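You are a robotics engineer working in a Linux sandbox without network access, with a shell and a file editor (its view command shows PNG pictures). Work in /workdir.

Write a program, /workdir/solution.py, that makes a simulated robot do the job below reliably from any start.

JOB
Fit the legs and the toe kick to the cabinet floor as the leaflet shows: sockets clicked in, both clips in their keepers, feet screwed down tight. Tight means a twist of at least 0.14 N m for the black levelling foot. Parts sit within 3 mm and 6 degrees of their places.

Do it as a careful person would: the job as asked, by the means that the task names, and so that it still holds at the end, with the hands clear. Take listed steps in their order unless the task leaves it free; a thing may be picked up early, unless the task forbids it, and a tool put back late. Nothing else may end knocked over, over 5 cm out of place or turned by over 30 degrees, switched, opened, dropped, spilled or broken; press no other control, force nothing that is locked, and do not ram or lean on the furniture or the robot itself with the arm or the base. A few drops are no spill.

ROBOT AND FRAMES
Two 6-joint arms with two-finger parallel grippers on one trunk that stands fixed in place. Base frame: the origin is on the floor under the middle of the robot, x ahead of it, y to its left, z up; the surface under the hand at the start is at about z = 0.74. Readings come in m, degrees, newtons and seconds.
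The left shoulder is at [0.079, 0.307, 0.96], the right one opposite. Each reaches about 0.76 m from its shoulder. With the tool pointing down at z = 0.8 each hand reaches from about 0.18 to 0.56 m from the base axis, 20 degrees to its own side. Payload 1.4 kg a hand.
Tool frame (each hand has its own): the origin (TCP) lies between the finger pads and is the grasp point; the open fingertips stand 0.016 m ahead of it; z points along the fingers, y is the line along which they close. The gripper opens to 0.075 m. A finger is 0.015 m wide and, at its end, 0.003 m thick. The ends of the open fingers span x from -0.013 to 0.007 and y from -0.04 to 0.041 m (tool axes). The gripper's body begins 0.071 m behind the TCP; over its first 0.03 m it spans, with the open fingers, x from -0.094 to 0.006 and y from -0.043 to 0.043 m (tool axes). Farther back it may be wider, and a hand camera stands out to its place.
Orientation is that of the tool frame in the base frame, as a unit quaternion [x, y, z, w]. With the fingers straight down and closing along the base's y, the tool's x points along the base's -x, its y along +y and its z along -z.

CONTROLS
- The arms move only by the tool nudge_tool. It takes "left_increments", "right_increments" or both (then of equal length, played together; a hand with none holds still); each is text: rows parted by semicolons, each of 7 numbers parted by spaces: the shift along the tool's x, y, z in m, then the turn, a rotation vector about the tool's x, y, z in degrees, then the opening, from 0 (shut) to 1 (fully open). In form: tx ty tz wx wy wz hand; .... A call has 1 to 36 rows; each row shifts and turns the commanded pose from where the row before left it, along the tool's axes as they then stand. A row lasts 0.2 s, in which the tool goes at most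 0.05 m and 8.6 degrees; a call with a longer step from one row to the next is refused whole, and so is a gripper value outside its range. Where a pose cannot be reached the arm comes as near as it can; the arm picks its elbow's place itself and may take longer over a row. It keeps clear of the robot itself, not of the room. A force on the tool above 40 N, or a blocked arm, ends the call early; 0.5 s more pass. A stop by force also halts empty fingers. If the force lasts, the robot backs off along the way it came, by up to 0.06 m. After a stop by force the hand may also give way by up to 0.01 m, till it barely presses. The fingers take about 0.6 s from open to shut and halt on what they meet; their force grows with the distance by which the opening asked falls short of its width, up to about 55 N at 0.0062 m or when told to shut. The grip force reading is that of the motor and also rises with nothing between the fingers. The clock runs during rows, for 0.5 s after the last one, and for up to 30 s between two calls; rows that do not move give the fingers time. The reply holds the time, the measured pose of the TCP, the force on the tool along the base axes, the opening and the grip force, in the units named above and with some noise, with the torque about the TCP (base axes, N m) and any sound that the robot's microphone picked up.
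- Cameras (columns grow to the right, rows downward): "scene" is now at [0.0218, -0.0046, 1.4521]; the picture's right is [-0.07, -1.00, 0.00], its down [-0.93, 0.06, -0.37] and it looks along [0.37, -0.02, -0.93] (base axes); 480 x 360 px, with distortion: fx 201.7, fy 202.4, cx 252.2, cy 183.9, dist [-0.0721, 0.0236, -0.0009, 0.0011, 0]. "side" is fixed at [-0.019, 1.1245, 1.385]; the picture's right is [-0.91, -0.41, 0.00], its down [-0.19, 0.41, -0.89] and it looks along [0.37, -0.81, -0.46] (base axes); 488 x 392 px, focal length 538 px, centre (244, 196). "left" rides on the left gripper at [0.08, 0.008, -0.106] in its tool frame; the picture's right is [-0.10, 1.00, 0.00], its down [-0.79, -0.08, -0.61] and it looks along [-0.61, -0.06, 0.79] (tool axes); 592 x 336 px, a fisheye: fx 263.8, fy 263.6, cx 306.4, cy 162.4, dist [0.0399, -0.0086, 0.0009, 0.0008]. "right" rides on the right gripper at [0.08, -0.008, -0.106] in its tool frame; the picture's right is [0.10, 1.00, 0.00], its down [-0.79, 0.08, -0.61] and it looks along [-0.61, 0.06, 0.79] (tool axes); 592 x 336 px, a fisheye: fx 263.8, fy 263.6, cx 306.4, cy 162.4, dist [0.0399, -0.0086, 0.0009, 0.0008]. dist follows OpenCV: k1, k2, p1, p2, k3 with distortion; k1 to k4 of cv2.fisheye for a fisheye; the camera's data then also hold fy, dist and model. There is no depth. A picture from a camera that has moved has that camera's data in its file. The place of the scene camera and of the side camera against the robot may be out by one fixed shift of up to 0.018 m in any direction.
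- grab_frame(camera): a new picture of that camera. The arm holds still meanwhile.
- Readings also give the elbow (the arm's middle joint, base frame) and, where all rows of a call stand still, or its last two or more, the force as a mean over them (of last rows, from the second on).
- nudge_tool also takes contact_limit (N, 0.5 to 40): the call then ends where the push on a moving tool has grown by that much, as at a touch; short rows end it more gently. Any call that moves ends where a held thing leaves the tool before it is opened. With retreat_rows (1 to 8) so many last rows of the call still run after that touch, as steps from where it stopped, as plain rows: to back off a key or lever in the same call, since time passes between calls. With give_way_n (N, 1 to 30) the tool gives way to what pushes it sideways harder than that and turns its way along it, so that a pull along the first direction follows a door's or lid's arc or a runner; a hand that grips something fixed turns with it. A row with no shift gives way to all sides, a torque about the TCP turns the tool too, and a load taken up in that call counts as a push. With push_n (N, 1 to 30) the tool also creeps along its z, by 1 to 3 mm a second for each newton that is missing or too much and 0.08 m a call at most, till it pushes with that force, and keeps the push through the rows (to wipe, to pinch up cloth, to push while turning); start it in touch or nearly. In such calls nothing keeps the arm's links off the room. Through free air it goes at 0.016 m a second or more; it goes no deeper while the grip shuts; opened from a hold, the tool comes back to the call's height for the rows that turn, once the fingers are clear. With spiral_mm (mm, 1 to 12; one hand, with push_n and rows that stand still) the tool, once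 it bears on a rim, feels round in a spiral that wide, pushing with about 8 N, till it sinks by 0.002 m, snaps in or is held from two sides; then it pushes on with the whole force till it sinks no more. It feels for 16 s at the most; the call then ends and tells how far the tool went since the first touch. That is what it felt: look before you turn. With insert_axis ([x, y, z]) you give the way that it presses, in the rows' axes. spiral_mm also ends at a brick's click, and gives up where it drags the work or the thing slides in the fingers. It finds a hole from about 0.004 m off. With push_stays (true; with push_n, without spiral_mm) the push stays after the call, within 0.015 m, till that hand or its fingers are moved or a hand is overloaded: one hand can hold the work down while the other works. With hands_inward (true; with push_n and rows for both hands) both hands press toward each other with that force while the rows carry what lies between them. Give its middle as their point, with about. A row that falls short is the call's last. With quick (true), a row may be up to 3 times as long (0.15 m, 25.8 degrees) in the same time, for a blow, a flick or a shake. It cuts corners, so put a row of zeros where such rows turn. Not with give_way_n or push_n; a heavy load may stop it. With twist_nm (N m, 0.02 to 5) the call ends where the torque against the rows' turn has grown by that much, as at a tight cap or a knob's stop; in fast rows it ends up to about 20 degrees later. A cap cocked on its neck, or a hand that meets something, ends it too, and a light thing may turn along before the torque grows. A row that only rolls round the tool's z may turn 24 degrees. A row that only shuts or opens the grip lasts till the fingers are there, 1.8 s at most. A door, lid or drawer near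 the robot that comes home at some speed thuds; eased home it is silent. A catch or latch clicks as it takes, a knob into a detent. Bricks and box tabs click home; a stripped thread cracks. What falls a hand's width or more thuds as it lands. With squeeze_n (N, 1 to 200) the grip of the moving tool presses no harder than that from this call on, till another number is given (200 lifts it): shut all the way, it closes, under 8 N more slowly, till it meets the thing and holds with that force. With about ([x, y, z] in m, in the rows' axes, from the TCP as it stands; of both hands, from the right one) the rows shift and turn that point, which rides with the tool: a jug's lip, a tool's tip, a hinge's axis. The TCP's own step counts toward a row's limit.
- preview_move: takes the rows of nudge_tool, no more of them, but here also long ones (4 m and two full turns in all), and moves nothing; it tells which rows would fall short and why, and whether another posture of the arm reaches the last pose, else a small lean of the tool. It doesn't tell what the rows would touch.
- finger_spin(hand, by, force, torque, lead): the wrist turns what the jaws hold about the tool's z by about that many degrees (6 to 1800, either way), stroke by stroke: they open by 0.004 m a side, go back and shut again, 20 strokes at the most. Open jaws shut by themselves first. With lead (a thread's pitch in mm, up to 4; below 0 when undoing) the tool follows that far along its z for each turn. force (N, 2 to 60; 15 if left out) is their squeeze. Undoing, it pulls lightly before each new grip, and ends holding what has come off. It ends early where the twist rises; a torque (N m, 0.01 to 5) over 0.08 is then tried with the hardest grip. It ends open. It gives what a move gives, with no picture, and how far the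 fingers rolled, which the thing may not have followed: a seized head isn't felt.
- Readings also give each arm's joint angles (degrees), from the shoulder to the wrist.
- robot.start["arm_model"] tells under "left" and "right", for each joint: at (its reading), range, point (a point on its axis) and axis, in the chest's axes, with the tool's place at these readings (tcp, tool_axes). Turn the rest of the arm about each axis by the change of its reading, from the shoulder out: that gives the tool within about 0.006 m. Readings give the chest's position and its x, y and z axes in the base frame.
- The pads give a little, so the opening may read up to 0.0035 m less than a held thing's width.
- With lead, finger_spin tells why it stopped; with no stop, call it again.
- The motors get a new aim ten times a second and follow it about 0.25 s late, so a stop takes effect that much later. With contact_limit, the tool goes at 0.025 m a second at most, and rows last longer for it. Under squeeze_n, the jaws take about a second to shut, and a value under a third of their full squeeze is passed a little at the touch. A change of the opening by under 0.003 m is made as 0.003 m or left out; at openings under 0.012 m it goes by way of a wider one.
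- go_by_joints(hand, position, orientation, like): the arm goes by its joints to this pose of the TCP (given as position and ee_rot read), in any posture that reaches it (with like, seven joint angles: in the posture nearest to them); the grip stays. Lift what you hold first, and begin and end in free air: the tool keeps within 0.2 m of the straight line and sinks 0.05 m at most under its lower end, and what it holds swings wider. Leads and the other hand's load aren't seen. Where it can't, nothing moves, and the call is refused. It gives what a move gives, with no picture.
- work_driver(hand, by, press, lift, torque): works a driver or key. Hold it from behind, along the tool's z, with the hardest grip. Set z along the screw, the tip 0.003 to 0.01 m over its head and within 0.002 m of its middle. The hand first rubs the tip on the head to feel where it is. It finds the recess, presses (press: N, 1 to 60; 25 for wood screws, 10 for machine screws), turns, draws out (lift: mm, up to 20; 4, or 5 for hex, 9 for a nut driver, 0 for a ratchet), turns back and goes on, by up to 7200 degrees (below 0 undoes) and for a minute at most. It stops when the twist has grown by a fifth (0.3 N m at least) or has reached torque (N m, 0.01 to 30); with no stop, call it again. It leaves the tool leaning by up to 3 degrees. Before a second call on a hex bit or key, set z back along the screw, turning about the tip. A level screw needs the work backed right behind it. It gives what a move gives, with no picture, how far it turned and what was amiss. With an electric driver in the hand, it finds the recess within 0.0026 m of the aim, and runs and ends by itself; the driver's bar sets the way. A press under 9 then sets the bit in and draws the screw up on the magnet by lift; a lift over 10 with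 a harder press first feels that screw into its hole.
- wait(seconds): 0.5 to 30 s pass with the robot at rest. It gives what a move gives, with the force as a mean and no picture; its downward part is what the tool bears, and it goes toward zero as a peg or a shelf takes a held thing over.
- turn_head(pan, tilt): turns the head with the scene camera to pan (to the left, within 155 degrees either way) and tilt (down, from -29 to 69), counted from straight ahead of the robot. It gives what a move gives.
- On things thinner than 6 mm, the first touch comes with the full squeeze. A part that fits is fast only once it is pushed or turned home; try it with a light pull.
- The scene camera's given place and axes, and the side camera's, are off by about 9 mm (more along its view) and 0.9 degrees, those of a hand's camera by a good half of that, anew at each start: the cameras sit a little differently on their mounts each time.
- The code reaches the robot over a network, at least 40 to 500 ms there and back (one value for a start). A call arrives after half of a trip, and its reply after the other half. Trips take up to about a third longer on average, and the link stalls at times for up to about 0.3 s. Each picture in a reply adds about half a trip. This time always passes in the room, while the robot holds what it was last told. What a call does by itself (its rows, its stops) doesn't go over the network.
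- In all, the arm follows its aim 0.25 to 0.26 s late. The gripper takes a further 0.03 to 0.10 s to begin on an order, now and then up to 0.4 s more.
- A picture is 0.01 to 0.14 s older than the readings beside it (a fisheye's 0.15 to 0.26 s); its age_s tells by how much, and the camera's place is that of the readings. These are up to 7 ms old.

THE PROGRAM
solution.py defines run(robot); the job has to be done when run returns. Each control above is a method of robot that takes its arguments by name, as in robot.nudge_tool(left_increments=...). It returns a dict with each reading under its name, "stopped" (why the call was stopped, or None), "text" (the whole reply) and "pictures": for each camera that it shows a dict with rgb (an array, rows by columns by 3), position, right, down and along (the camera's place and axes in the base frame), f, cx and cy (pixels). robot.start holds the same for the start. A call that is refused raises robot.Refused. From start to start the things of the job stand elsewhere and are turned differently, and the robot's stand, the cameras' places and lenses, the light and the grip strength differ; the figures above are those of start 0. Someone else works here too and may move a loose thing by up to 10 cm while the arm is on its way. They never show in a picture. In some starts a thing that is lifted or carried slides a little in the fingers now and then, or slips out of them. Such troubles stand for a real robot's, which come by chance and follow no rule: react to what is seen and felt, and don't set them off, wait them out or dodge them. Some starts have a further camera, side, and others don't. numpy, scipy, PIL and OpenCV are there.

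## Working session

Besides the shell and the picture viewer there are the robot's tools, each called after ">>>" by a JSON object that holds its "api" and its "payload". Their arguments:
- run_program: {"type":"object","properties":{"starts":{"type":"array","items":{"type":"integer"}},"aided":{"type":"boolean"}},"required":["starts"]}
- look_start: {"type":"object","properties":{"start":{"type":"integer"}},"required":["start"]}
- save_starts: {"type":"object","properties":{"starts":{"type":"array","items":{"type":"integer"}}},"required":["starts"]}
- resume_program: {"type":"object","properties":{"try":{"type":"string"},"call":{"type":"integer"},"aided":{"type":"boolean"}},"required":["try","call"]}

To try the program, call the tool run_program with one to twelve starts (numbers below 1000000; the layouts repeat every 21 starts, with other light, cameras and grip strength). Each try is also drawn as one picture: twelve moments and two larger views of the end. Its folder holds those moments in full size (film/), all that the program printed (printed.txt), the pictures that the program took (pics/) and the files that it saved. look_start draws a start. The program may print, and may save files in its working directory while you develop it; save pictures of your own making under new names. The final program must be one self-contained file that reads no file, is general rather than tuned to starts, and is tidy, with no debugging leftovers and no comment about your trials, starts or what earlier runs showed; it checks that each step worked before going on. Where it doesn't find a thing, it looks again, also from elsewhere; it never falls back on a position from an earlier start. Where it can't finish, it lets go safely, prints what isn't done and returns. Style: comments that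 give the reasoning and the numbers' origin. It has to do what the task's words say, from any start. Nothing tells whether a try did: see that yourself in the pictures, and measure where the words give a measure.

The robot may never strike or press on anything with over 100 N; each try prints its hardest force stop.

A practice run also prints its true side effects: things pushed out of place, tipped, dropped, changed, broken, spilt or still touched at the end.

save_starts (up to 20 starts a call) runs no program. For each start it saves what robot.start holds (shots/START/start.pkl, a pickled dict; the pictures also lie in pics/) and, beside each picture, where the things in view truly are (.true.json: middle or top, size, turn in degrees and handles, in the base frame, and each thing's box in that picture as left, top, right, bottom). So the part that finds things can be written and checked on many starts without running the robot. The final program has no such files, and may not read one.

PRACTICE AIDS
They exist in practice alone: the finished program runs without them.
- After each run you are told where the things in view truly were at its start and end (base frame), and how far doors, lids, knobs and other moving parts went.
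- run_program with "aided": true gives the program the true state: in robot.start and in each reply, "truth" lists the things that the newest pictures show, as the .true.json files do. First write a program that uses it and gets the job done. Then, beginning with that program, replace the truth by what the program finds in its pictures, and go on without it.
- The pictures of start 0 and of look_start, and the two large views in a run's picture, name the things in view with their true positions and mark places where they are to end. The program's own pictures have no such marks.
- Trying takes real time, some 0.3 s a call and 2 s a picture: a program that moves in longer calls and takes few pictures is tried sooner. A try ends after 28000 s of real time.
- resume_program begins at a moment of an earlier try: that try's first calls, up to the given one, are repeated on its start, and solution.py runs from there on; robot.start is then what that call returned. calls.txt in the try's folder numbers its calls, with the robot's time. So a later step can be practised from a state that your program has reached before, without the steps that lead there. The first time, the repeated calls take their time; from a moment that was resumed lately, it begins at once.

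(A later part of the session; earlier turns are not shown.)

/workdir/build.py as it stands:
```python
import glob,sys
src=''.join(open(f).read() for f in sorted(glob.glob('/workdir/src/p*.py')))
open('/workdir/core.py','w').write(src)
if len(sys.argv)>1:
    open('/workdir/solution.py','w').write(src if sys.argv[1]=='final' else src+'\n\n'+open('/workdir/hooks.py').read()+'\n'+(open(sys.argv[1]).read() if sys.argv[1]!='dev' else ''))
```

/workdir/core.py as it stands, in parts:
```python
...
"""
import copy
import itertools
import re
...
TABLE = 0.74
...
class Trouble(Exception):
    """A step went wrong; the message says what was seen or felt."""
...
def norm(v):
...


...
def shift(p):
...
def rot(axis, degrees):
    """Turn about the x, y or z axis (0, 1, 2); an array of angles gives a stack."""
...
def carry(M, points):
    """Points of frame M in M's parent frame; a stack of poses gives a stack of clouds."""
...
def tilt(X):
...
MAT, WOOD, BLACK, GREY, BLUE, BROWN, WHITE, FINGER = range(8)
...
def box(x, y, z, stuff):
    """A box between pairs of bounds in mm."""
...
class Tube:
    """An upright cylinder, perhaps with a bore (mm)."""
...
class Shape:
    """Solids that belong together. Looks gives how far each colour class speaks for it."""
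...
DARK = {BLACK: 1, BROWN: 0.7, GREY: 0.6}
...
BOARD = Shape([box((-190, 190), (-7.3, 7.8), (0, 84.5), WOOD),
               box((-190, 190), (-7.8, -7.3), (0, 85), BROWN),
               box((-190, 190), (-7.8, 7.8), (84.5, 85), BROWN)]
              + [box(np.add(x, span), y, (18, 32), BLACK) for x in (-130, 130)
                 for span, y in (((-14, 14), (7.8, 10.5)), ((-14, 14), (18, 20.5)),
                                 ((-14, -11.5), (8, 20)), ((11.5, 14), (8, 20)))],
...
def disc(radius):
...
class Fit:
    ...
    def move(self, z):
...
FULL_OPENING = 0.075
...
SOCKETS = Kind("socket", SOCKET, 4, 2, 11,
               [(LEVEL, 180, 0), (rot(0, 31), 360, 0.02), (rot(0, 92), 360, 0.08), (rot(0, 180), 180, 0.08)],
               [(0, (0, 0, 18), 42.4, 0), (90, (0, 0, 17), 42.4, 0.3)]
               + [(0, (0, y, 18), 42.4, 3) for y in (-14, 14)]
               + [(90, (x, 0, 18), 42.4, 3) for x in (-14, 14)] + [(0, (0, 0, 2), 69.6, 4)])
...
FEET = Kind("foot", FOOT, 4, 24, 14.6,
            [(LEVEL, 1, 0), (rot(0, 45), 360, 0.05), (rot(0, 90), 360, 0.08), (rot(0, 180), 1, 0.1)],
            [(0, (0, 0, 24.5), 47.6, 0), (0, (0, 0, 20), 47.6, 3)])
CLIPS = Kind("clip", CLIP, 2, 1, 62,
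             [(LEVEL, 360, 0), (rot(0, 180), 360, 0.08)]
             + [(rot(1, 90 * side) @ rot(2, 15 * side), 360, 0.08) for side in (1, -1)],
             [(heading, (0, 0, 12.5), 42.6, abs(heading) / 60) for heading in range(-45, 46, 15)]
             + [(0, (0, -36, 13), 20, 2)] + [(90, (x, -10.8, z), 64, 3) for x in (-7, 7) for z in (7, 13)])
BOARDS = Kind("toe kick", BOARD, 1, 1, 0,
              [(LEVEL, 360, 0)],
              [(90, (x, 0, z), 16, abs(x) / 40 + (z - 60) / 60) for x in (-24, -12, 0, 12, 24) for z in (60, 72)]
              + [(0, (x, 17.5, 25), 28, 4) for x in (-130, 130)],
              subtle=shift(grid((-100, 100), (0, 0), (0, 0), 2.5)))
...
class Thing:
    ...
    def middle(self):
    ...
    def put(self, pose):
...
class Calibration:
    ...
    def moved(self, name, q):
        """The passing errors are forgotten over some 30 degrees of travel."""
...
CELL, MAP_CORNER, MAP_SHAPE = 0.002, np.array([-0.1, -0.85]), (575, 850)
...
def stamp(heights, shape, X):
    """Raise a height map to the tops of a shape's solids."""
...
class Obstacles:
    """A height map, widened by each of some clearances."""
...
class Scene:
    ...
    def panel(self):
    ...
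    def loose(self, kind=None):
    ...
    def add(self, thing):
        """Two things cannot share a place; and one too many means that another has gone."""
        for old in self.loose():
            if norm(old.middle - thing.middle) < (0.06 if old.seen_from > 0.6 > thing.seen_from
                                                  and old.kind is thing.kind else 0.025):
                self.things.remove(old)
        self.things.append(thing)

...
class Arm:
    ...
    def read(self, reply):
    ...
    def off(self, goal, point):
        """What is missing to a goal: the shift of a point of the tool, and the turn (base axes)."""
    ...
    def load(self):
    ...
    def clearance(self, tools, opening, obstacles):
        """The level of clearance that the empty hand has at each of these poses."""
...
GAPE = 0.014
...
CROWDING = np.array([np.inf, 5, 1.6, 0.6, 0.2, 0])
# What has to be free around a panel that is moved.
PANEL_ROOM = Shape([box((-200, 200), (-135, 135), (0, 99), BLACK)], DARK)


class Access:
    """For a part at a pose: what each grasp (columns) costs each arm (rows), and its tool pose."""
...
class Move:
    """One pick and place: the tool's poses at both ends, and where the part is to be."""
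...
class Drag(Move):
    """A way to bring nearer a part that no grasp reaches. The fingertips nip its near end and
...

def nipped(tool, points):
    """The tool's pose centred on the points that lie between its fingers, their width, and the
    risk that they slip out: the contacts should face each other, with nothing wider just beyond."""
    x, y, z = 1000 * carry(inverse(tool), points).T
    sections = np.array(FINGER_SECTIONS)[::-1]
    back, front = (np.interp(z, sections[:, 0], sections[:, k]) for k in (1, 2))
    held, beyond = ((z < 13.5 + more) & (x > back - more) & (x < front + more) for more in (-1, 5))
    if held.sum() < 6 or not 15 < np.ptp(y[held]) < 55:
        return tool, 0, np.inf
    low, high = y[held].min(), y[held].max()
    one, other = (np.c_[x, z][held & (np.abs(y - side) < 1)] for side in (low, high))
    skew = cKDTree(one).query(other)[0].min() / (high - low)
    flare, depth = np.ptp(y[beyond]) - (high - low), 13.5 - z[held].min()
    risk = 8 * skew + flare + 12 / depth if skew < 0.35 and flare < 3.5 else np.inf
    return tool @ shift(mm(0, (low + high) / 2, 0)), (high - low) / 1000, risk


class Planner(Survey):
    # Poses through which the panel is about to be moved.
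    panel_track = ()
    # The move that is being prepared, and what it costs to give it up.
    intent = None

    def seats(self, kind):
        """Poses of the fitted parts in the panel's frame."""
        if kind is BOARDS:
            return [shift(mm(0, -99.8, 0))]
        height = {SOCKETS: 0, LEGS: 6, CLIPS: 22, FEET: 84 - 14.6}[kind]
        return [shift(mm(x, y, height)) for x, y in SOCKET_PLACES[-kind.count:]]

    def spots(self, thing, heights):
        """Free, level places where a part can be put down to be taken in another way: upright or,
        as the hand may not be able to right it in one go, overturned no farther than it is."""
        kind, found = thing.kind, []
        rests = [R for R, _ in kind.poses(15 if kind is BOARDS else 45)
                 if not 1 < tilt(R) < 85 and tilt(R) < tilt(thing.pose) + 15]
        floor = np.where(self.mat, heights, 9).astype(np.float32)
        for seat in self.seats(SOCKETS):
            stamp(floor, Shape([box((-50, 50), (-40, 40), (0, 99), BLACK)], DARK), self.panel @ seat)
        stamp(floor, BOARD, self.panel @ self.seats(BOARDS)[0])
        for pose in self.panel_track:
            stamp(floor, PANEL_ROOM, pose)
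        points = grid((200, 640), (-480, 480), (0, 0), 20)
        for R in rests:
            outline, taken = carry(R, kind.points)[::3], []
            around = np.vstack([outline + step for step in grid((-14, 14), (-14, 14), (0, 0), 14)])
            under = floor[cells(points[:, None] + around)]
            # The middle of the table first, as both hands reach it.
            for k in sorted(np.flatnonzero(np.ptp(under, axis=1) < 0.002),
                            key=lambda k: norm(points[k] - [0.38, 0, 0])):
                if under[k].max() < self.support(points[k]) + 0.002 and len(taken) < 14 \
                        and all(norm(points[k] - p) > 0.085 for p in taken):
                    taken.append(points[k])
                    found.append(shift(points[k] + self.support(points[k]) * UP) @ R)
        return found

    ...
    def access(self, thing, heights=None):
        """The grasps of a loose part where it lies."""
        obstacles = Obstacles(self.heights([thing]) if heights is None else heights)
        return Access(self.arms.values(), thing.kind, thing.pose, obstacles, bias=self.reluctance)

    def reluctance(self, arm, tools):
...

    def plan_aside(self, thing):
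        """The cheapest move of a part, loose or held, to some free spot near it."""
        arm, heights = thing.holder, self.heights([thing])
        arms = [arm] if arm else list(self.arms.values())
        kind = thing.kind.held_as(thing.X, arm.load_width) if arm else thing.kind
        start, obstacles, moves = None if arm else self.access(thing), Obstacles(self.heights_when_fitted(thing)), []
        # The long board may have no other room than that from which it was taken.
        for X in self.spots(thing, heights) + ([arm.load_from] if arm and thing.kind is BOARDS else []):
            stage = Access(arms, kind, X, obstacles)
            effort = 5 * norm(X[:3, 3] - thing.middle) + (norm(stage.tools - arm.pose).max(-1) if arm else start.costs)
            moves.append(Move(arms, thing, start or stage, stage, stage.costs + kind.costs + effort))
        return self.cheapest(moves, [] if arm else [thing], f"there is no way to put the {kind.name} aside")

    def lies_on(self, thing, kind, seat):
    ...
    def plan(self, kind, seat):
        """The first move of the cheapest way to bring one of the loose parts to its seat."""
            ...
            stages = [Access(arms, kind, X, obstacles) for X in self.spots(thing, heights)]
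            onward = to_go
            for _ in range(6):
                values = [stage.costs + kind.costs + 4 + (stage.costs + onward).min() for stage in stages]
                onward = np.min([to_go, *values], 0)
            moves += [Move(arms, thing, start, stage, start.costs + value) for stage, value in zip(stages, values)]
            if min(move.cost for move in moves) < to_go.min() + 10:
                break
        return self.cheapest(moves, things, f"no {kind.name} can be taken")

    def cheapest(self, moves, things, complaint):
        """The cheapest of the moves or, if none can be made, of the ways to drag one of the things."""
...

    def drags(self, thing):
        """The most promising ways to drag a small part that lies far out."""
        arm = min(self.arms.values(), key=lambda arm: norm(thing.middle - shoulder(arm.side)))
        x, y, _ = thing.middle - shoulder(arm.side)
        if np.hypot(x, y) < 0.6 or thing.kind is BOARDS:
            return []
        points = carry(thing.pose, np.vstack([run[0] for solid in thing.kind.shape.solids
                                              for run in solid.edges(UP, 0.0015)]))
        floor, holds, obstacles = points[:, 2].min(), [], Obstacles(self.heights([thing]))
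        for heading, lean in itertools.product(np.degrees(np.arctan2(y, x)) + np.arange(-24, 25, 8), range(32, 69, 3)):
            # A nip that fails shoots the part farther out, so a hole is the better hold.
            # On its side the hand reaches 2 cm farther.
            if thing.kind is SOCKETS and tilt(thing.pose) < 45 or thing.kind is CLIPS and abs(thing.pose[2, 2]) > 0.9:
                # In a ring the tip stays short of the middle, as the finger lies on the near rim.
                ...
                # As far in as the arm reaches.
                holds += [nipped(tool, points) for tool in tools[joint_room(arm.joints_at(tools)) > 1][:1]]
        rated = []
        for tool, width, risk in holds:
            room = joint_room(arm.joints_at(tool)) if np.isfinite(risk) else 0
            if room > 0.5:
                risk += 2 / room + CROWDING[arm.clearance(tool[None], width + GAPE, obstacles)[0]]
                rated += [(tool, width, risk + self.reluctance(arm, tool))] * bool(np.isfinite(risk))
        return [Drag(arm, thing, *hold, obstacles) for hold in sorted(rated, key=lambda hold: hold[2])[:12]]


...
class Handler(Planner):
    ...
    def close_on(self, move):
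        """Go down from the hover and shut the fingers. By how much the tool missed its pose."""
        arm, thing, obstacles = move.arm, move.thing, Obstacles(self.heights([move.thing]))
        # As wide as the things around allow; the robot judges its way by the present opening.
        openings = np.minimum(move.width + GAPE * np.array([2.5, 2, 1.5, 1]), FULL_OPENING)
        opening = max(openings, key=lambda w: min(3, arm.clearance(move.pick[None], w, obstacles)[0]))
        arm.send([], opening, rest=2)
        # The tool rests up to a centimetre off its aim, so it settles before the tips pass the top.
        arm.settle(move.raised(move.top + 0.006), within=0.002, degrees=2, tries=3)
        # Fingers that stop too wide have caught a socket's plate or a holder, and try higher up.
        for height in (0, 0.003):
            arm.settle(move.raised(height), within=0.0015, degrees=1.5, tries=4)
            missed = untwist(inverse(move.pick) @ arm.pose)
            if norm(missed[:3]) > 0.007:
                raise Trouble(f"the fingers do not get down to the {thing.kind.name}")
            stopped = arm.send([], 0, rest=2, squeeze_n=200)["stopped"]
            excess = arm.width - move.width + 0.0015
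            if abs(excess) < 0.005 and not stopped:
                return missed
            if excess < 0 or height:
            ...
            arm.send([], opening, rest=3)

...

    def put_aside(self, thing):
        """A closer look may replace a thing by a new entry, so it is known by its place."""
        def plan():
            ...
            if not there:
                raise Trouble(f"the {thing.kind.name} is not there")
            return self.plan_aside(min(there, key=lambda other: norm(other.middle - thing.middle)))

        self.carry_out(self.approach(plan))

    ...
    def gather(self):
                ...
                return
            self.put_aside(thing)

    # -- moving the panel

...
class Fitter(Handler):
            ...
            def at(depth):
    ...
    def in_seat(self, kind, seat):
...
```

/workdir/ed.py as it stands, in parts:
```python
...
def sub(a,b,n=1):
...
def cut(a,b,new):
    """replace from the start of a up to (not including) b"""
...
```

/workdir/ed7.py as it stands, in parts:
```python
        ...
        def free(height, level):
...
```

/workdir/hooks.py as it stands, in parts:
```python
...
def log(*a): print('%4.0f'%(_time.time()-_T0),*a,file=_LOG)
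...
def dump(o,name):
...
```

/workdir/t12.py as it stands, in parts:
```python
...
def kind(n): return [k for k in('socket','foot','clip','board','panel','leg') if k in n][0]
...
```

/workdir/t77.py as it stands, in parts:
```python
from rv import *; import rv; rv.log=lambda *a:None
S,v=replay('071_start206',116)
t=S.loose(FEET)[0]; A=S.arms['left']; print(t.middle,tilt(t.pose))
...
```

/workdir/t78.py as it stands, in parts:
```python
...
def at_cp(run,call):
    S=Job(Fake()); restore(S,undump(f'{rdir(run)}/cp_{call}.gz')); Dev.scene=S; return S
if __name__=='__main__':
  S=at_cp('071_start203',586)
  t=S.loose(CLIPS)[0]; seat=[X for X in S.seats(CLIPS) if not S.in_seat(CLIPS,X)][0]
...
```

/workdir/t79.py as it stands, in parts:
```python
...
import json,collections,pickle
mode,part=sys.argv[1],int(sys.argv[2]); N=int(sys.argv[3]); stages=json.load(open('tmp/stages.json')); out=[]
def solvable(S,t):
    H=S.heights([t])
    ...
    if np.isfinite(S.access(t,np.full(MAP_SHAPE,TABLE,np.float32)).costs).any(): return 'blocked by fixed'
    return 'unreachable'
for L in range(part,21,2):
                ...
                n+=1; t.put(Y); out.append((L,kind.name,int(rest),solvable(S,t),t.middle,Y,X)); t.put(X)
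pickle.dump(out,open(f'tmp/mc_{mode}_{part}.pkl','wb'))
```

```bash
cd /workdir && cat ed.py && cat > ed32.py <<'E'
from ed import *
sub('p4_kinds','''             + [(0, (0, -36, 13), 20, 2)] +''','''             + [(heading, (0, 0, 7.5), 42.6, 2) for heading in range(-45, 46, 15)]
             + [(0, (0, -36, 13), 20, 2)] +''')
sub('p8_plan','''# What has to be free around a panel that is moved.
PANEL_ROOM = Shape([box((-200, 200), (-135, 135), (0, 99), BLACK)], DARK)
''','''# What has to be free around a panel that is moved, and around a part that is hard to get at.
PANEL_ROOM = Shape([box((-200, 200), (-135, 135), (0, 99), BLACK)], DARK)
HAND_ROOM = Shape([Tube((0, 0), 130, (0, 99), BLACK)], DARK)
''')
sub('p8_plan','''    # Poses through which the panel is about to be moved.
    panel_track = ()
''','')
sub('p8_plan','''    def spots(self, thing, heights):
        """Free, level places where a part can be put down to be taken in another way: upright or,
        as the hand may not be able to right it in one go, overturned no farther than it is."""''',
'''    def spots(self, thing, heights, reserved=()):
        """Free, level places where a part can be put down to be taken in another way: upright or,
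        as the hand may not be able to right it in one go, overturned no farther than it is.
        Reserved are shapes with their poses that have to stay free."""''')
sub('p8_plan','''        stamp(floor, BOARD, self.panel @ self.seats(BOARDS)[0])
        for pose in self.panel_track:
            stamp(floor, PANEL_ROOM, pose)
''','''        for shape, pose in [(BOARD, self.panel @ self.seats(BOARDS)[0]), *reserved]:
            stamp(floor, shape, pose)
''')
sub('p8_plan','''        """The grasps of a loose part where it lies."""
        obstacles = Obstacles(self.heights([thing]) if heights is None else heights)
        return Access(self.arms.values(), thing.kind, thing.pose, obstacles, bias=self.reluctance)
''','''        """The grasps of a loose part where it lies. If the fixtures leave no room for any, the
        fingers open less and use up the margin with which these were mapped."""
        heights = self.heights([thing]) if heights is None else heights
        for closer in (0, 2, 4):
            obstacles = Obstacles(np.where(heights > self.fixed, heights, cv2.erode(self.fixed, disc(closer))))
            access = Access(self.arms.values(), thing.kind, thing.pose, obstacles, bias=self.reluctance)
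            access.costs += 4 * closer
            if np.isfinite(access.costs).any():
                break
        return access
''')
sub('p8_plan','''    def plan_aside(self, thing):''','''    def plan_aside(self, thing, reserved=()):''')
sub('p8_plan','''        for X in self.spots(thing, heights) + ([arm''','''        for X in self.spots(thing, heights, reserved) + ([arm''')
sub('p8_plan','''        return self.cheapest(moves, [] if arm else [thing], f"there is no way to put the {kind.name} aside")
''','''        return self.cheapest(moves if arm else self.fallbacks(moves, [thing], ()),
                             f"there is no way to put the {kind.name} aside")
''')
cut('p8_plan','''        return self.cheapest(moves, things, f"no {kind.name} can be taken")''','''    def drags(self''','''        return self.cheapest(self.fallbacks(moves, things, things), f"no {kind.name} can be taken")

''')
E
grep -n "cheapest\|panel_track" src/*.py; grep -n "def disc" -A4 src/*.py
```

```text
import glob
def sub(a,b,n=1):
    fs=[f for f in glob.glob('/workdir/src/p*.py') if a in open(f).read()]
    assert len(fs)==1,(fs,a)
    s=open(fs[0]).read(); assert n==0 or s.count(a)==n,(s.count(a),a); open(fs[0],'w').write(s.replace(a,b))
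def cut(a,b,new):
    """replace from the start of a up to (not including) b"""
    fs=[f for f in glob.glob('/workdir/src/p*.py') if a in open(f).read()]
    assert len(fs)==1,(fs,a)
    s=open(fs[0]).read(); i=s.index(a); j=len(s) if b is None else s.index(b,i+1); open(fs[0],'w').write(s[:i]+new+s[j:])
src/p8_plan.py:102:    panel_track = ()
src/p8_plan.py:123:        for pose in self.panel_track:
src/p8_plan.py:161:        """The cheapest move of a part, loose or held, to some free spot near it."""
src/p8_plan.py:171:        return self.cheapest(moves, [] if arm else [thing], f"there is no way to put the {kind.name} aside")
src/p8_plan.py:202:        """The first move of the cheapest way to bring one of the loose parts to its seat."""
src/p8_plan.py:233:        return self.cheapest(moves, things, f"no {kind.name} can be taken")
src/p8_plan.py:235:    def cheapest(self, moves, things, complaint):
src/p8_plan.py:236:        """The cheapest of the moves or, if none can be made, of the ways to drag one of the things."""
src/p9_job.py:220:        self.panel_track = shift(np.outer((0, 1), way)) @ self.panel
src/p9_job.py:222:        for pose in self.panel_track:
src/p9_job.py:228:        self.panel_track = ()
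src/p9_job.py:235:            move = self.cheapest([Move([arm], socket, access, access, access.costs + SOCKETS.costs)], [],
src/p3_vision.py:25:def disc(radius):
src/p3_vision.py-26-    return cv2.getStructuringElement(cv2.MORPH_ELLIPSE, (2 * radius + 1,) * 2)
src/p3_vision.py-27-
src/p3_vision.py-28-
src/p3_vision.py-29-def camera_pose(picture):
```

```bash
cd /workdir && cat > ed32.py <<'E'
from ed import *
sub('''             + [(0, (0, -36, 13), 20, 2)] +''','''             + [(heading, (0, 0, 7.5), 42.6, 2) for heading in range(-45, 46, 15)]
             + [(0, (0, -36, 13), 20, 2)] +''')
sub('''# What has to be free around a panel that is moved.
PANEL_ROOM = Shape([box((-200, 200), (-135, 135), (0, 99), BLACK)], DARK)
''','''# What has to be free around a panel that is moved, and around a part that is hard to get at.
PANEL_ROOM = Shape([box((-200, 200), (-135, 135), (0, 99), BLACK)], DARK)
HAND_ROOM = Shape([Tube((0, 0), 150, (0, 99), BLACK)], DARK)
''')
sub('''    # Poses through which the panel is about to be moved.
    panel_track = ()
''','')
sub('''    def spots(self, thing, heights):
        """Free, level places where a part can be put down to be taken in another way: upright or,
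        as the hand may not be able to right it in one go, overturned no farther than it is."""''',
'''    def spots(self, thing, heights, reserved=()):
        """Free, level places where a part can be put down to be taken in another way: upright or,
        as the hand may not be able to right it in one go, overturned no farther than it is.
        Reserved are shapes, with their poses, that have to stay free."""''')
sub('''        stamp(floor, BOARD, self.panel @ self.seats(BOARDS)[0])
        for pose in self.panel_track:
            stamp(floor, PANEL_ROOM, pose)
''','''        for shape, pose in [(BOARD, self.panel @ self.seats(BOARDS)[0]), *reserved]:
            stamp(floor, shape, pose)
''')
sub('''        """The grasps of a loose part where it lies."""
        obstacles = Obstacles(self.heights([thing]) if heights is None else heights)
        return Access(self.arms.values(), thing.kind, thing.pose, obstacles, bias=self.reluctance)
''','''        """The grasps of a loose part where it lies. If the fixtures leave room for none, the
        fingers have to open less and use up the margin with which these were mapped."""
        heights = self.heights([thing]) if heights is None else heights
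        for closer in (0, 2, 4):
            obstacles = Obstacles(np.where(heights > self.fixed, heights, cv2.erode(self.fixed, disc(closer))))
            access = Access(self.arms.values(), thing.kind, thing.pose, obstacles, bias=self.reluctance)
            access.costs += 4 * closer
            if np.isfinite(access.costs).any():
                break
        return access
''')
sub('''    def plan_aside(self, thing):''','''    def plan_aside(self, thing, reserved=()):''')
sub('''        for X in self.spots(thing, heights) + ([arm''','''        for X in self.spots(thing, heights, reserved) + ([arm''')
sub('''        return self.cheapest(moves, [] if arm else [thing], f"there is no way to put the {kind.name} aside")
''','''        return cheapest(f"there is no way to put the {kind.name} aside", moves, () if arm else self.drags(thing))
''')
cut('''        return self.cheapest(moves, things, f"no {kind.name} can be taken")''','''    def drags(self''','''        return cheapest(f"no {kind.name} can be taken", moves, itertools.chain(*map(self.drags, things)),
                        itertools.chain(*map(self.clearing, things)))

    def clearing(self, thing):
        """The way to put aside the nearest loose part that may keep the hands from a thing."""
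        outline = cKDTree(carry(thing.pose, thing.kind.points)[:, :2])
        gaps = {other: outline.query(carry(other.pose, other.kind.points)[:, :2])[0].min()
                for other in self.loose() if other is not thing}
        for other in sorted((other for other in gaps if gaps[other] < 0.1), key=gaps.get):
            with contextlib.suppress(Trouble):
                yield self.plan_aside(other, [(HAND_ROOM, shift(thing.middle))])
                return

''')
sub('''        if np.hypot(x, y) < 0.6 or thing.kind is BOARDS:
            return []''','''        if np.hypot(x, y) < 0.55 or thing.kind is BOARDS:
            return''')
sub('''        return [Drag(arm, thing, *hold, obstacles) for hold in sorted(rated, key=lambda hold: hold[2])[:12]]''',
'''        for hold in sorted(rated, key=lambda hold: hold[2])[:12]:
            yield Drag(arm, thing, *hold, obstacles)''')
sub('''def nipped(tool, points):''','''def cheapest(complaint, *choices):
    """The cheapest move in the first of the choices that has one that can be made."""
    for moves in choices:
        best = min(moves, key=lambda move: move.cost, default=None)
        if best is not None and np.isfinite(best.cost):
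            return best
    raise Trouble(complaint)


def nipped(tool, points):''')
sub('import copy\n','import contextlib\nimport copy\n')
sub('''    def put_aside(self, thing):''','''    def put_aside(self, thing, reserved=()):''')
sub('''norm(other.middle - thing.middle)))

        self.carry_out''','''norm(other.middle - thing.middle)), reserved)

        self.carry_out''')
sub('''        self.panel_track = shift(np.outer((0, 1), way)) @ self.panel
        room = np.zeros(MAP_SHAPE, np.float32)
        for pose in self.panel_track:
            stamp(room, PANEL_ROOM, pose)
''','''        track = [(PANEL_ROOM, pose) for pose in (self.panel, shift(way) @ self.panel)]
        room = np.zeros(MAP_SHAPE, np.float32)
        for shape, pose in track:
            stamp(room, shape, pose)
''')
sub('''                self.put_aside(thing)
        self.panel_track = ()
''','''                self.put_aside(thing, track)
''')
sub('''            move = self.cheapest([Move([arm], socket, access, access, access.costs + SOCKETS.costs)], [],
                                 "no hand can pull the panel")''','''            move = cheapest("no hand can pull the panel", [Move([arm], socket, access, access, access.costs + SOCKETS.costs)])''')
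sub('''        openings = np.minimum(move.width + GAPE * np.array([2.5, 2, 1.5, 1]), FULL_OPENING)
        opening = max(openings, key=lambda w: min(3, arm.clearance(move.pick[None], w, obstacles)[0]))
''','''        openings = np.minimum(move.width + GAPE * np.array([2.5, 2, 1.5, 1]), FULL_OPENING)
        levels = [min(3, arm.clearance(move.pick[None], opening, obstacles)[0]) for opening in openings]
        opening = openings[np.argmax(levels)] if max(levels) else move.width + 0.6 * GAPE
''')
sub('''        """Two things cannot share a place; and one too many means that another has gone."""''','''        """Two things cannot share a place; one that only the head has seen may be some way off."""''')
E
python3 ed32.py && python3 build.py && python3 lint.py 130
cat > t81.py <<'E'
# follow the planner's moves on paper until the part is at its seat
from t78 import *
import json,collections,pickle
def solve(S,t,verbose=False):
    kind=t.kind; seat=[X for X in S.seats(kind) if not S.in_seat(kind,X)]; seat=min(seat,key=lambda X:(S.panel@X)[0,3]); hist=[]
    for _ in range(7):
        try: m=S.plan(kind,S.panel@seat)
        except Trouble as e: return 'FAIL',hist+[str(e)]
        if m.final: return 'ok',hist+['tight']*bool(S.access(t).costs.min()>8 and np.isinf(Access(S.arms.values(),kind,t.pose,Obstacles(S.heights([t]))).costs).all())
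        hist.append(('drag' if isinstance(m,Drag) else 'stage')+('' if m.thing is t else ' '+m.thing.kind.name))
        if verbose: print(hist[-1],m.cost,m.arm.name,180-tilt(m.pick),m.way*1000 if isinstance(m,Drag) else (m.target[:3,3]*1000,tilt(m.target)))
        m.thing.put(shift(m.way)@m.thing.pose if isinstance(m,Drag) else m.target)
    return 'LONG',hist
def only(S,t): S.things=[u for u in S.things if u is t or u.holder is not None or u.kind is not t.kind]
if __name__=='__main__':
    S=at_cp('071_start206',445); t=max(S.loose(FEET),key=lambda t:t.middle[0]); only(S,t)
    for dy in (0,-0.002,-0.002,-0.002): t.put(shift([0,dy,0])@t.pose); print(t.middle*1000,S.access(t).costs.min())
    print(solve(S,t,1))
    S=at_cp('071_start203',586); t=S.loose(CLIPS)[0]
    R=rot(2,-106)@CLIPS.rests[1][0]; t.put(shift([0.652,0.39,TABLE])@R); t.put(shift(([0.652,0.39,0]-t.middle)*[1,1,0])@t.pose); print(solve(S,t,1))
    import re
    c=[int(c) for c in re.findall(r'STEP socket.*? call (\d+)',open('runs/071_start200/log.txt').read())][-1]
    S=at_cp('071_start200',c); t=S.loose(SOCKETS)[0]; t.put(shift([-0.011,0.057,0])@t.pose); print(t.middle*1000,solve(S,t,1))
E
python3 t81.py
```

```text
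unbound []
unused []
no such attr []
long [] lines 2800
[679.3 363.6 755.7] 15.925784568258461
[679.3 361.6 755.7] 20.5138114139678
[679.3 359.6 755.7] 20.514745106900236
[679.3 357.6 755.7] 23.903518864619986
stage 31.743182363687794 left 45.0 (array([380.,  60., 758.]), np.float64(0.0))
('ok', ['stage'])
stage 37.86515597656309 left 30.0 (array([380. , 100. , 777.9]), np.float64(180.0))
stage 28.98457578841359 right 52.499999999999986 (array([ 400. , -280. ,  761.2]), np.float64(90.0))
stage 16.475467426341407 right 39.97538869561521 (array([ 400., -380.,  740.]), np.float64(0.0))
('ok', ['stage', 'stage', 'stage'])
stage toe kick 2.340967184934832 left 0.2349834710572054 (array([440., 340., 740.]), np.float64(0.0))
[ 206.7 -158.2  756.7] ('ok', ['stage toe kick'])
```

```bash
cd /workdir && cat > t82.py <<'E'
from t81 import *
mode,part=sys.argv[1],int(sys.argv[2]); stages=json.load(open('tmp/stages.json')); out=[]
o=pickle.load(open(f'tmp/mc_{mode}_{part}.pkl','rb')); rng=np.random.default_rng(0)
for L,name,rest,cls,mid,Y,X in o:
    if cls=='unreachable' and mid[0]>0.75: continue
    if cls=='grasp' and rng.random()>float(sys.argv[3]): continue
    run,first=stages[str(L)]; S=at_cp(run,first[name]); t=min(S.loose(),key=lambda t:norm((t.pose-X)[:3,3])); t.put(Y); only(S,t)
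    t0=time.time(); r,h=solve(S,t); out.append((L,name,rest,cls,mid,Y,X,r,h,time.time()-t0))
pickle.dump(out,open(f'tmp/mcs_{mode}_{part}.pkl','wb'))
E
cat > t83.py <<'E'
import pickle,sys,collections,numpy as np
o=sum((pickle.load(open(f'tmp/mcs_{sys.argv[1]}_{p}.pkl','rb')) for p in(0,1)),[])
for k in sorted({(r[1],r[2]) for r in o}): print(k,dict(collections.Counter((r[7],len(r[8])) for r in o if (r[1],r[2])==k).most_common()))
for r in o:
    if r[7]!='ok': print(r[0],r[1],r[2],r[3],np.round(r[4]*1000).astype(int),r[7],r[8],'%.0fs'%r[9])
E
time (python3 t82.py move 0 0.3 & python3 t82.py move 1 0.3; wait) 2>&1 | tail -5; python3 t83.py move
```

```text
('clip', 0) {('ok', 1): 21, ('ok', 0): 15, ('ok', 2): 3}
('foot', 0) {('ok', 0): 52, ('ok', 1): 11}
('leg', 0) {('ok', 0): 49, ('ok', 1): 19, ('ok', 3): 3, ('ok', 2): 2}
('socket', 0) {('ok', 0): 39, ('ok', 1): 24, ('ok', 2): 5}
real	0m50.203s
user	1m35.310s
sys	0m0.517s
```

```bash
cd /workdir && time (timeout 560 python3 t82.py rest 0 0.12 & timeout 560 python3 t82.py rest 1 0.12; wait) 2>&1 | tail -5; python3 t83.py rest | cut -c1-170 | head -70
```

```text
real	9m20.018s
user	17m50.709s
sys	0m4.869s
Traceback (most recent call last):
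  File "/workdir/t83.py", line 2, in <module>
    o=sum((pickle.load(open(f'tmp/mcs_{sys.argv[1]}_{p}.pkl','rb')) for p in(0,1)),[])
  File "/workdir/t83.py", line 2, in <genexpr>
    o=sum((pickle.load(open(f'tmp/mcs_{sys.argv[1]}_{p}.pkl','rb')) for p in(0,1)),[])
                       ~~~~^^^^^^^^^^^^^^^^^^^^^^^^^^^^^^^^^^^^^^^
FileNotFoundError: [Errno 2] No such file or directory: 'tmp/mcs_rest_0.pkl'
```

```bash
cd /workdir && sed -i 's/^pickle.dump(out.*//; s/^\(    t0=time.time(); r,h=solve.*\)$/\1; pickle.dump(out,open(f"tmp\/mcs_{mode}_{part}.pkl","wb"))/' t82.py && python3 build.py dev && (nohup nice -n 19 sh -c "python3 t82.py rest 0 0.1; python3 t82.py rest 1 0.1" > tmp/t82.log 2>&1 &)
```

```text
(no output)
```

>>> {"api": "run_program", "payload": {"starts": [206,208,209,210,215,216,217], "aided": false}}

```text
start 206: the program ran to its end; ended at 1927 s after 944 calls; force stops 0; side effects: none; picture: runs/072_start206/film.png
truly, at the start (base frame, m): cabinet floor panel middle [0.41, 0.09, 0.749], turned -90.0 degrees; grey cabinet leg middle [0.236, 0.587, 0.779], turned 38.0 degrees; grey cabinet leg middle [0.572, 0.215, 0.779], turned -115.0 degrees; grey cabinet leg middle [0.414, -0.376, 0.779], turned 52.0 degrees; grey cabinet leg middle [0.502, -0.37, 0.779], turned 119.0 degrees; blue toe kick clip middle [0.501, 0.351, 0.75], turned 89.0 degrees; blue toe kick clip middle [0.672, -0.252, 0.75], turned -11.0 degrees; brown toe kick board middle [0.244, 0.056, 0.782], turned 93.0 degrees; black leg socket middle [0.325, -0.396, 0.756], turned 66.0 degrees; black levelling foot middle [0.321, 0.572, 0.755], turned 126.0 degrees; black leg socket middle [0.218, -0.211, 0.756], turned 46.0 degrees; black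 levelling foot middle [0.399, 0.352, 0.755], turned 126.0 degrees; black leg socket middle [0.573, -0.064, 0.756], turned -94.0 degrees; black levelling foot middle [0.681, 0.36, 0.755], turned -6.0 degrees; black leg socket middle [0.549, -0.26, 0.756], turned 57.0 degrees; black levelling foot middle [0.602, 0.408, 0.755], turned 64.0 degrees
truly, at the end (base frame, m): cabinet floor panel middle [0.41, 0.09, 0.749], turned -90.0 degrees; grey cabinet leg middle [0.49, 0.22, 0.803], turned 1.0 degrees; grey cabinet leg middle [0.365, 0.22, 0.803], turned -179.0 degrees; grey cabinet leg middle [0.49, -0.04, 0.803], turned 89.0 degrees; grey cabinet leg middle [0.365, -0.04, 0.803], turned -180.0 degrees; blue toe kick clip middle [0.354, -0.04, 0.79], turned -89.0 degrees; blue toe kick clip middle [0.354, 0.22, 0.79], turned -89.0 degrees; brown toe kick board middle [0.316, 0.089, 0.8], turned -90.0 degrees; black leg socket middle [0.49, -0.04, 0.764], turned 90.0 degrees; black levelling foot middle [0.49, -0.04, 0.843], turned 19.0 degrees; black leg socket middle [0.49, 0.22, 0.764], turned 90.0 degrees; black levelling foot middle [0.49, 0.22, 0.843], turned 142.0 degrees; black leg socket middle [0.365, -0.04, 0.764], turned -90.0 degrees; black levelling foot middle [0.365, 0.22, 0.843], turned -66.0 degrees; black leg socket middle [0.365, 0.22, 0.764], turned -90.0 degrees; black levelling foot middle [0.365, -0.04, 0.843], turned 4.0 degrees

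start 208: the program ran to its end; ended at 395 s after 196 calls; force stops 0; side effects: none; picture: runs/072_start208/film.png
truly, at the start (base frame, m): cabinet floor panel middle [0.414, -0.046, 0.749], turned -90.0 degrees; grey cabinet leg middle [0.442, 0.24, 0.779], turned -31.0 degrees; grey cabinet leg middle [0.655, 0.257, 0.779], turned 145.0 degrees; grey cabinet leg middle [0.408, -0.43, 0.779], turned -70.0 degrees; grey cabinet leg middle [0.3, -0.491, 0.779], turned -155.0 degrees; blue toe kick clip middle [0.578, 0.042, 0.75], turned -10.0 degrees; blue toe kick clip middle [0.518, -0.528, 0.75], turned 68.0 degrees; brown toe kick board middle [0.23, 0.058, 0.782], turned -91.0 degrees; black leg socket middle [0.253, -0.406, 0.756], turned 101.0 degrees; black levelling foot middle [0.193, 0.315, 0.755], turned 105.0 degrees; black leg socket middle [0.209, -0.204, 0.756], turned -45.0 degrees; black levelling foot middle [0.516, 0.222, 0.755], turned -78.0 degrees; black leg socket middle [0.624, -0.374, 0.756], turned 52.0 degrees; black levelling foot middle [0.606, 0.389, 0.755], turned -119.0 degrees; black leg socket middle [0.497, -0.411, 0.756], turned 141.0 degrees; black levelling foot middle [0.386, 0.41, 0.755], turned -64.0 degrees
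truly, at the end (base frame, m): cabinet floor panel middle [0.414, -0.046, 0.749], turned -90.0 degrees; grey cabinet leg middle [0.442, 0.24, 0.779], turned -31.0 degrees; grey cabinet leg middle [0.655, 0.257, 0.779], turned 145.0 degrees; grey cabinet leg middle [0.408, -0.43, 0.779], turned -70.0 degrees; grey cabinet leg middle [0.3, -0.491, 0.779], turned -155.0 degrees; blue toe kick clip middle [0.578, 0.042, 0.75], turned -10.0 degrees; blue toe kick clip middle [0.518, -0.528, 0.75], turned 68.0 degrees; brown toe kick board middle [0.381, 0.467, 0.782], turned 16.0 degrees; black leg socket middle [0.494, -0.176, 0.764], turned 90.0 degrees; black levelling foot middle [0.193, 0.315, 0.755], turned 105.0 degrees; black leg socket middle [0.183, -0.149, 0.756], turned -45.0 degrees; black levelling foot middle [0.516, 0.222, 0.755], turned -78.0 degrees; black leg socket middle [0.493, 0.084, 0.764], turned 90.0 degrees; black levelling foot middle [0.606, 0.389, 0.755], turned -119.0 degrees; black leg socket middle [0.369, -0.177, 0.764], turned 90.0 degrees; black levelling foot middle [0.386, 0.41, 0.755], turned -64.0 degrees
Setback: no socket can be taken.
Setback: no socket can be taken.
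Setback: no socket can be taken.
Setback: no socket can be taken.
Setback: no socket can be taken.
Setback: no socket can be taken.
Setback: no socket can be taken.
ld,*a,**k))
                                                          ~^^^^^^^^^^^^
  File "solution.py", line 2940, in _
    if Dev.troubles>=MAX_TROUBLES: raise TooMany('too many troubles')
                                   ^^^^^^^^^^^^^^^^^^^^^^^^^^^^^^^^^^
<run_path>.TooMany: too many troubles

start 209: the program ran to its end; ended at 2214 s after 1112 calls; force stops 0; side effects: none; picture: runs/072_start209/film.png
truly, at the start (base frame, m): cabinet floor panel middle [0.541, -0.022, 0.749], turned 92.0 degrees; grey cabinet leg middle [0.608, 0.3, 0.779], turned 86.0 degrees; grey cabinet leg middle [0.38, 0.072, 0.779], turned 17.0 degrees; grey cabinet leg middle [0.283, -0.195, 0.779], turned -81.0 degrees; grey cabinet leg middle [0.464, -0.384, 0.779], turned -31.0 degrees; blue toe kick clip middle [0.437, 0.237, 0.75], turned 117.0 degrees; blue toe kick clip middle [0.278, -0.354, 0.75], turned -67.0 degrees; brown toe kick board middle [0.302, 0.067, 0.782], turned -88.0 degrees; black leg socket middle [0.254, -0.442, 0.756], turned -70.0 degrees; black levelling foot middle [0.475, 0.441, 0.755], turned -5.0 degrees; black leg socket middle [0.594, -0.373, 0.756], turned -48.0 degrees; black levelling foot middle [0.348, 0.443, 0.755], turned 112.0 degrees; black leg socket middle [0.374, -0.209, 0.758], turned 96.0 degrees; black levelling foot middle [0.271, 0.308, 0.755], turned 103.0 degrees; black leg socket middle [0.521, -0.475, 0.756], turned 30.0 degrees; black levelling foot middle [0.615, 0.441, 0.755], turned 114.0 degrees
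truly, at the end (base frame, m): cabinet floor panel middle [0.523, -0.023, 0.749], turned 92.0 degrees; grey cabinet leg middle [0.438, 0.105, 0.803], turned 92.0 degrees; grey cabinet leg middle [0.563, 0.109, 0.803], turned 2.0 degrees; grey cabinet leg middle [0.446, -0.155, 0.803], turned 1.0 degrees; grey cabinet leg middle [0.571, -0.152, 0.803], turned 2.0 degrees; blue toe kick clip middle [0.574, 0.109, 0.79], turned 92.0 degrees; blue toe kick clip middle [0.581, -0.151, 0.79], turned 92.0 degrees; brown toe kick board middle [0.614, -0.021, 0.8], turned 92.0 degrees; black leg socket middle [0.439, 0.105, 0.764], turned -88.0 degrees; black levelling foot middle [0.446, -0.155, 0.843], turned -94.0 degrees; black leg socket middle [0.564, 0.108, 0.764], turned -88.0 degrees; black levelling foot middle [0.563, 0.109, 0.843], turned -66.0 degrees; black leg socket middle [0.446, -0.155, 0.764], turned 91.0 degrees; black levelling foot middle [0.438, 0.105, 0.843], turned 59.0 degrees; black leg socket middle [0.571, -0.151, 0.764], turned 92.0 degrees; black levelling foot middle [0.571, -0.152, 0.843], turned 25.0 degrees

start 210: the program ran to its end; ended at 2537 s after 1354 calls; force stops 0; side effects: none; picture: runs/072_start210/film.png
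truly, at the start (base frame, m): cabinet floor panel middle [0.513, -0.071, 0.749], turned -95.0 degrees; grey cabinet leg middle [0.465, 0.269, 0.779], turned -39.0 degrees; grey cabinet leg middle [0.299, 0.234, 0.779], turned -51.0 degrees; grey cabinet leg middle [0.421, -0.478, 0.779], turned -125.0 degrees; grey cabinet leg middle [0.5, -0.436, 0.779], turned -87.0 degrees; blue toe kick clip middle [0.622, 0.221, 0.75], turned 58.0 degrees; blue toe kick clip middle [0.68, -0.411, 0.75], turned 116.0 degrees; brown toe kick board middle [0.307, -0.008, 0.782], turned -93.0 degrees; black leg socket middle [0.352, -0.387, 0.756], turned -14.0 degrees; black levelling foot middle [0.396, 0.426, 0.755], turned -164.0 degrees; black leg socket middle [0.48, -0.335, 0.759], turned -90.0 degrees; black levelling foot middle [0.53, 0.19, 0.755], turned 26.0 degrees; black leg socket middle [0.52, -0.519, 0.756], turned -37.0 degrees; black levelling foot middle [0.507, 0.416, 0.755], turned 15.0 degrees; black leg socket middle [0.785, -0.345, 0.756], turned 161.0 degrees; black levelling foot middle [0.698, 0.061, 0.755], turned 177.0 degrees
truly, at the end (base frame, m): cabinet floor panel middle [0.513, -0.071, 0.749], turned -95.0 degrees; grey cabinet leg middle [0.603, 0.052, 0.803], turned -93.0 degrees; grey cabinet leg middle [0.478, 0.062, 0.803], turned -5.0 degrees; grey cabinet leg middle [0.582, -0.207, 0.803], turned -97.0 degrees; grey cabinet leg middle [0.457, -0.197, 0.803], turned -94.0 degrees; blue toe kick clip middle [0.467, 0.062, 0.79], turned -93.0 degrees; blue toe kick clip middle [0.446, -0.197, 0.79], turned -92.0 degrees; brown toe kick board middle [0.419, -0.066, 0.8], turned -95.0 degrees; black leg socket middle [0.582, -0.207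, 0.764], turned 85.0 degrees; black levelling foot middle [0.582, -0.207, 0.843], turned 69.0 degrees; black leg socket middle [0.603, 0.052, 0.764], turned 85.0 degrees; black levelling foot middle [0.603, 0.052, 0.843], turned 8.0 degrees; black leg socket middle [0.478, 0.062, 0.764], turned -95.0 degrees; black levelling foot middle [0.478, 0.062, 0.843], turned -50.0 degrees; black leg socket middle [0.457, -0.197, 0.764], turned 85.0 degrees; black levelling foot middle [0.457, -0.197, 0.843], turned 128.0 degrees
Setback: no good view of a foot.

start 215: the program ran to its end; ended at 2701 s after 1252 calls; force stops 2, the hardest at 42 N; side effects: plinth foot1 is still touched; picture: runs/072_start215/film.png
truly, at the start (base frame, m): cabinet floor panel middle [0.514, 0.037, 0.749], turned -91.0 degrees; grey cabinet leg middle [0.317, 0.207, 0.779], turned 151.0 degrees; grey cabinet leg middle [0.517, 0.341, 0.779], turned -138.0 degrees; grey cabinet leg middle [0.666, -0.434, 0.779], turned -156.0 degrees; grey cabinet leg middle [0.348, -0.379, 0.779], turned -131.0 degrees; blue toe kick clip middle [0.628, 0.34, 0.75], turned 174.0 degrees; blue toe kick clip middle [0.439, -0.329, 0.75], turned -101.0 degrees; brown toe kick board middle [0.308, -0.136, 0.782], turned 96.0 degrees; black leg socket middle [0.689, -0.145, 0.756], turned 125.0 degrees; black levelling foot middle [0.338, 0.321, 0.755], turned 39.0 degrees; black leg socket middle [0.712, -0.312, 0.756], turned -3.0 degrees; black levelling foot middle [0.619, 0.535, 0.755], turned 108.0 degrees; black leg socket middle [0.56, -0.235, 0.759], turned -90.0 degrees; black levelling foot middle [0.565, 0.462, 0.757], turned -22.0 degrees; black leg socket middle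 [0.793, -0.238, 0.756], turned 17.0 degrees; black levelling foot middle [0.42, 0.323, 0.755], turned -64.0 degrees
truly, at the end (base frame, m): cabinet floor panel middle [0.514, 0.037, 0.749], turned -91.0 degrees; grey cabinet leg middle [0.43, 0.167, 0.797], turned 179.0 degrees; grey cabinet leg middle [0.595, 0.166, 0.803], turned 179.0 degrees; grey cabinet leg middle [0.428, -0.091, 0.797], turned -91.0 degrees; grey cabinet leg middle [0.285, -0.284, 0.759], turned 127.0 degrees; blue toe kick clip middle [-0.063, -0.172, 0.056], turned 145.0 degrees; blue toe kick clip middle [0.046, 0.164, 0.056], turned -107.0 degrees; brown toe kick board middle [0.377, 0.039, 0.767], turned -91.0 degrees; black leg socket middle [0.592, -0.094, 0.763], turned 89.0 degrees; black levelling foot middle [0.328, -0.259, 0.763], turned -62.0 degrees; black leg socket middle [0.47, 0.167, 0.764], turned 89.0 degrees; black levelling foot middle [0.529, -0.089, 0.881], turned -145.0 degrees; black leg socket middle [0.595, 0.166, 0.764], turned 89.0 degrees; black levelling foot middle [0.457, -0.007, 0.773], turned 71.0 degrees; black leg socket middle [0.468, -0.093, 0.764], turned 89.0 degrees; black levelling foot middle [0.595, 0.166, 0.843], turned -80.0 degrees
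Setback: the fingers closed to 0.009 m on the socket.
Setback: the right hand has met something.
Setback: the right arm was stopped on its way: stopped in row 17 (right hand): the force on the tool passed its limit at 40 N (the readings are from after the stop); the commanded pose is now the measured one.
Setback: the panel is not where it was.
Setback: the panel is not where it was.
Setback: the panel is not where it was.
Setback: the panel is not where it was.
ld,*a,**k))
                                                          ~^^^^^^^^^^^^
  File "solution.py", line 2940, in _
    if Dev.troubles>=MAX_TROUBLES: raise TooMany('too many troubles')
                                   ^^^^^^^^^^^^^^^^^^^^^^^^^^^^^^^^^^
<run_path>.TooMany: too many troubles

start 216: the program ran to its end; ended at 949 s after 335 calls; force stops 0; side effects: none; picture: runs/072_start216/film.png
truly, at the start (base frame, m): cabinet floor panel middle [0.449, 0.066, 0.749], turned -84.0 degrees; grey cabinet leg middle [0.308, 0.504, 0.779], turned -161.0 degrees; grey cabinet leg middle [0.635, 0.217, 0.779], turned 165.0 degrees; grey cabinet leg middle [0.548, -0.34, 0.779], turned -89.0 degrees; grey cabinet leg middle [0.495, -0.338, 0.779], turned 83.0 degrees; blue toe kick clip middle [0.384, 0.53, 0.75], turned -20.0 degrees; blue toe kick clip middle [0.679, -0.271, 0.75], turned -64.0 degrees; brown toe kick board middle [0.251, 0.051, 0.782], turned -86.0 degrees; black leg socket middle [0.299, -0.219, 0.756], turned 86.0 degrees; black levelling foot middle [0.58, 0.532, 0.755], turned 174.0 degrees; black leg socket middle [0.43, -0.235, 0.759], turned -90.0 degrees; black levelling foot middle [0.344, 0.343, 0.755], turned -129.0 degrees; black leg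 socket middle [0.436, -0.458, 0.756], turned -7.0 degrees; black levelling foot middle [0.713, 0.291, 0.755], turned -1.0 degrees; black leg socket middle [0.658, -0.409, 0.756], turned -94.0 degrees; black levelling foot middle [0.648, 0.409, 0.755], turned -46.0 degrees
truly, at the end (base frame, m): cabinet floor panel middle [0.449, 0.066, 0.749], turned -84.0 degrees; grey cabinet leg middle [0.308, 0.504, 0.779], turned -161.0 degrees; grey cabinet leg middle [0.635, 0.217, 0.779], turned 165.0 degrees; grey cabinet leg middle [0.548, -0.34, 0.779], turned -89.0 degrees; grey cabinet leg middle [0.495, -0.338, 0.779], turned 83.0 degrees; blue toe kick clip middle [0.384, 0.53, 0.75], turned -20.0 degrees; blue toe kick clip middle [0.679, -0.271, 0.75], turned -64.0 degrees; brown toe kick board middle [0.251, 0.051, 0.782], turned -86.0 degrees; black leg socket middle [0.299, -0.219, 0.756], turned 86.0 degrees; black levelling foot middle [0.58, 0.532, 0.755], turned 174.0 degrees; black leg socket middle [0.43, -0.235, 0.759], turned -90.0 degrees; black levelling foot middle [0.344, 0.343, 0.755], turned -129.0 degrees; black leg socket middle [0.436, -0.458, 0.756], turned -7.0 degrees; black levelling foot middle [0.713, 0.291, 0.755], turned -1.0 degrees; black leg socket middle [0.658, -0.409, 0.756], turned -94.0 degrees; black levelling foot middle [0.648, 0.409, 0.755], turned -46.0 degrees
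Setback: a socket is no longer where it was.
Setback: a socket is no longer where it was.
Setback: a socket is no longer where it was.
Setback: a socket is no longer where it was.
Setback: no socket is to be found.
Setback: no socket is to be found.
Setback: no socket is to be found.
ld,*a,**k))
                                                          ~^^^^^^^^^^^^
  File "solution.py", line 2940, in _
    if Dev.troubles>=MAX_TROUBLES: raise TooMany('too many troubles')
                                   ^^^^^^^^^^^^^^^^^^^^^^^^^^^^^^^^^^
<run_path>.TooMany: too many troubles

start 217: the program ran to its end; ended at 2280 s after 1122 calls; force stops 0; side effects: none; picture: runs/072_start217/film.png
truly, at the start (base frame, m): cabinet floor panel middle [0.466, -0.081, 0.749], turned -89.0 degrees; grey cabinet leg middle [0.522, 0.386, 0.779], turned -20.0 degrees; grey cabinet leg middle [0.439, 0.226, 0.779], turned -111.0 degrees; grey cabinet leg middle [0.312, -0.528, 0.779], turned -60.0 degrees; grey cabinet leg middle [0.511, -0.45, 0.779], turned -61.0 degrees; blue toe kick clip middle [0.549, 0.169, 0.75], turned -73.0 degrees; blue toe kick clip middle [0.682, -0.356, 0.75], turned 88.0 degrees; brown toe kick board middle [0.283, 0.071, 0.782], turned -94.0 degrees; black leg socket middle [0.35, -0.335, 0.759], turned -90.0 degrees; black levelling foot middle [0.529, 0.271, 0.757], turned -135.0 degrees; black leg socket middle [0.262, -0.369, 0.756], turned 44.0 degrees; black levelling foot middle [0.336, 0.409, 0.755], turned 138.0 degrees; black leg socket middle [0.413, -0.592, 0.756], turned -106.0 degrees; black levelling foot middle [0.662, 0.231, 0.755], turned 120.0 degrees; black leg socket middle [0.59, -0.335, 0.759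], turned -90.0 degrees; black levelling foot middle [0.612, 0.43, 0.755], turned 105.0 degrees
truly, at the end (base frame, m): cabinet floor panel middle [0.466, -0.081, 0.749], turned -89.0 degrees; grey cabinet leg middle [0.419, 0.048, 0.803], turned -89.0 degrees; grey cabinet leg middle [0.544, 0.05, 0.803], turned -89.0 degrees; grey cabinet leg middle [0.547, -0.21, 0.803], turned 1.0 degrees; grey cabinet leg middle [0.422, -0.212, 0.803], turned 1.0 degrees; blue toe kick clip middle [0.411, -0.211, 0.79], turned -89.0 degrees; blue toe kick clip middle [0.408, 0.048, 0.79], turned -89.0 degrees; brown toe kick board middle [0.372, -0.083, 0.8], turned -90.0 degrees; black leg socket middle [0.422, -0.211, 0.764], turned -89.0 degrees; black levelling foot middle [0.544, 0.05, 0.843], turned -110.0 degrees; black leg socket middle [0.419, 0.049, 0.764], turned 91.0 degrees; black levelling foot middle [0.547, -0.21, 0.843], turned 109.0 degrees; black leg socket middle [0.547, -0.21, 0.764], turned -90.0 degrees; black levelling foot middle [0.419, 0.048, 0.843], turned 0.0 degrees; black leg socket middle [0.544, 0.05, 0.764], turned -90.0 degrees; black levelling foot middle [0.422, -0.212, 0.843], turned -104.0 degrees
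```

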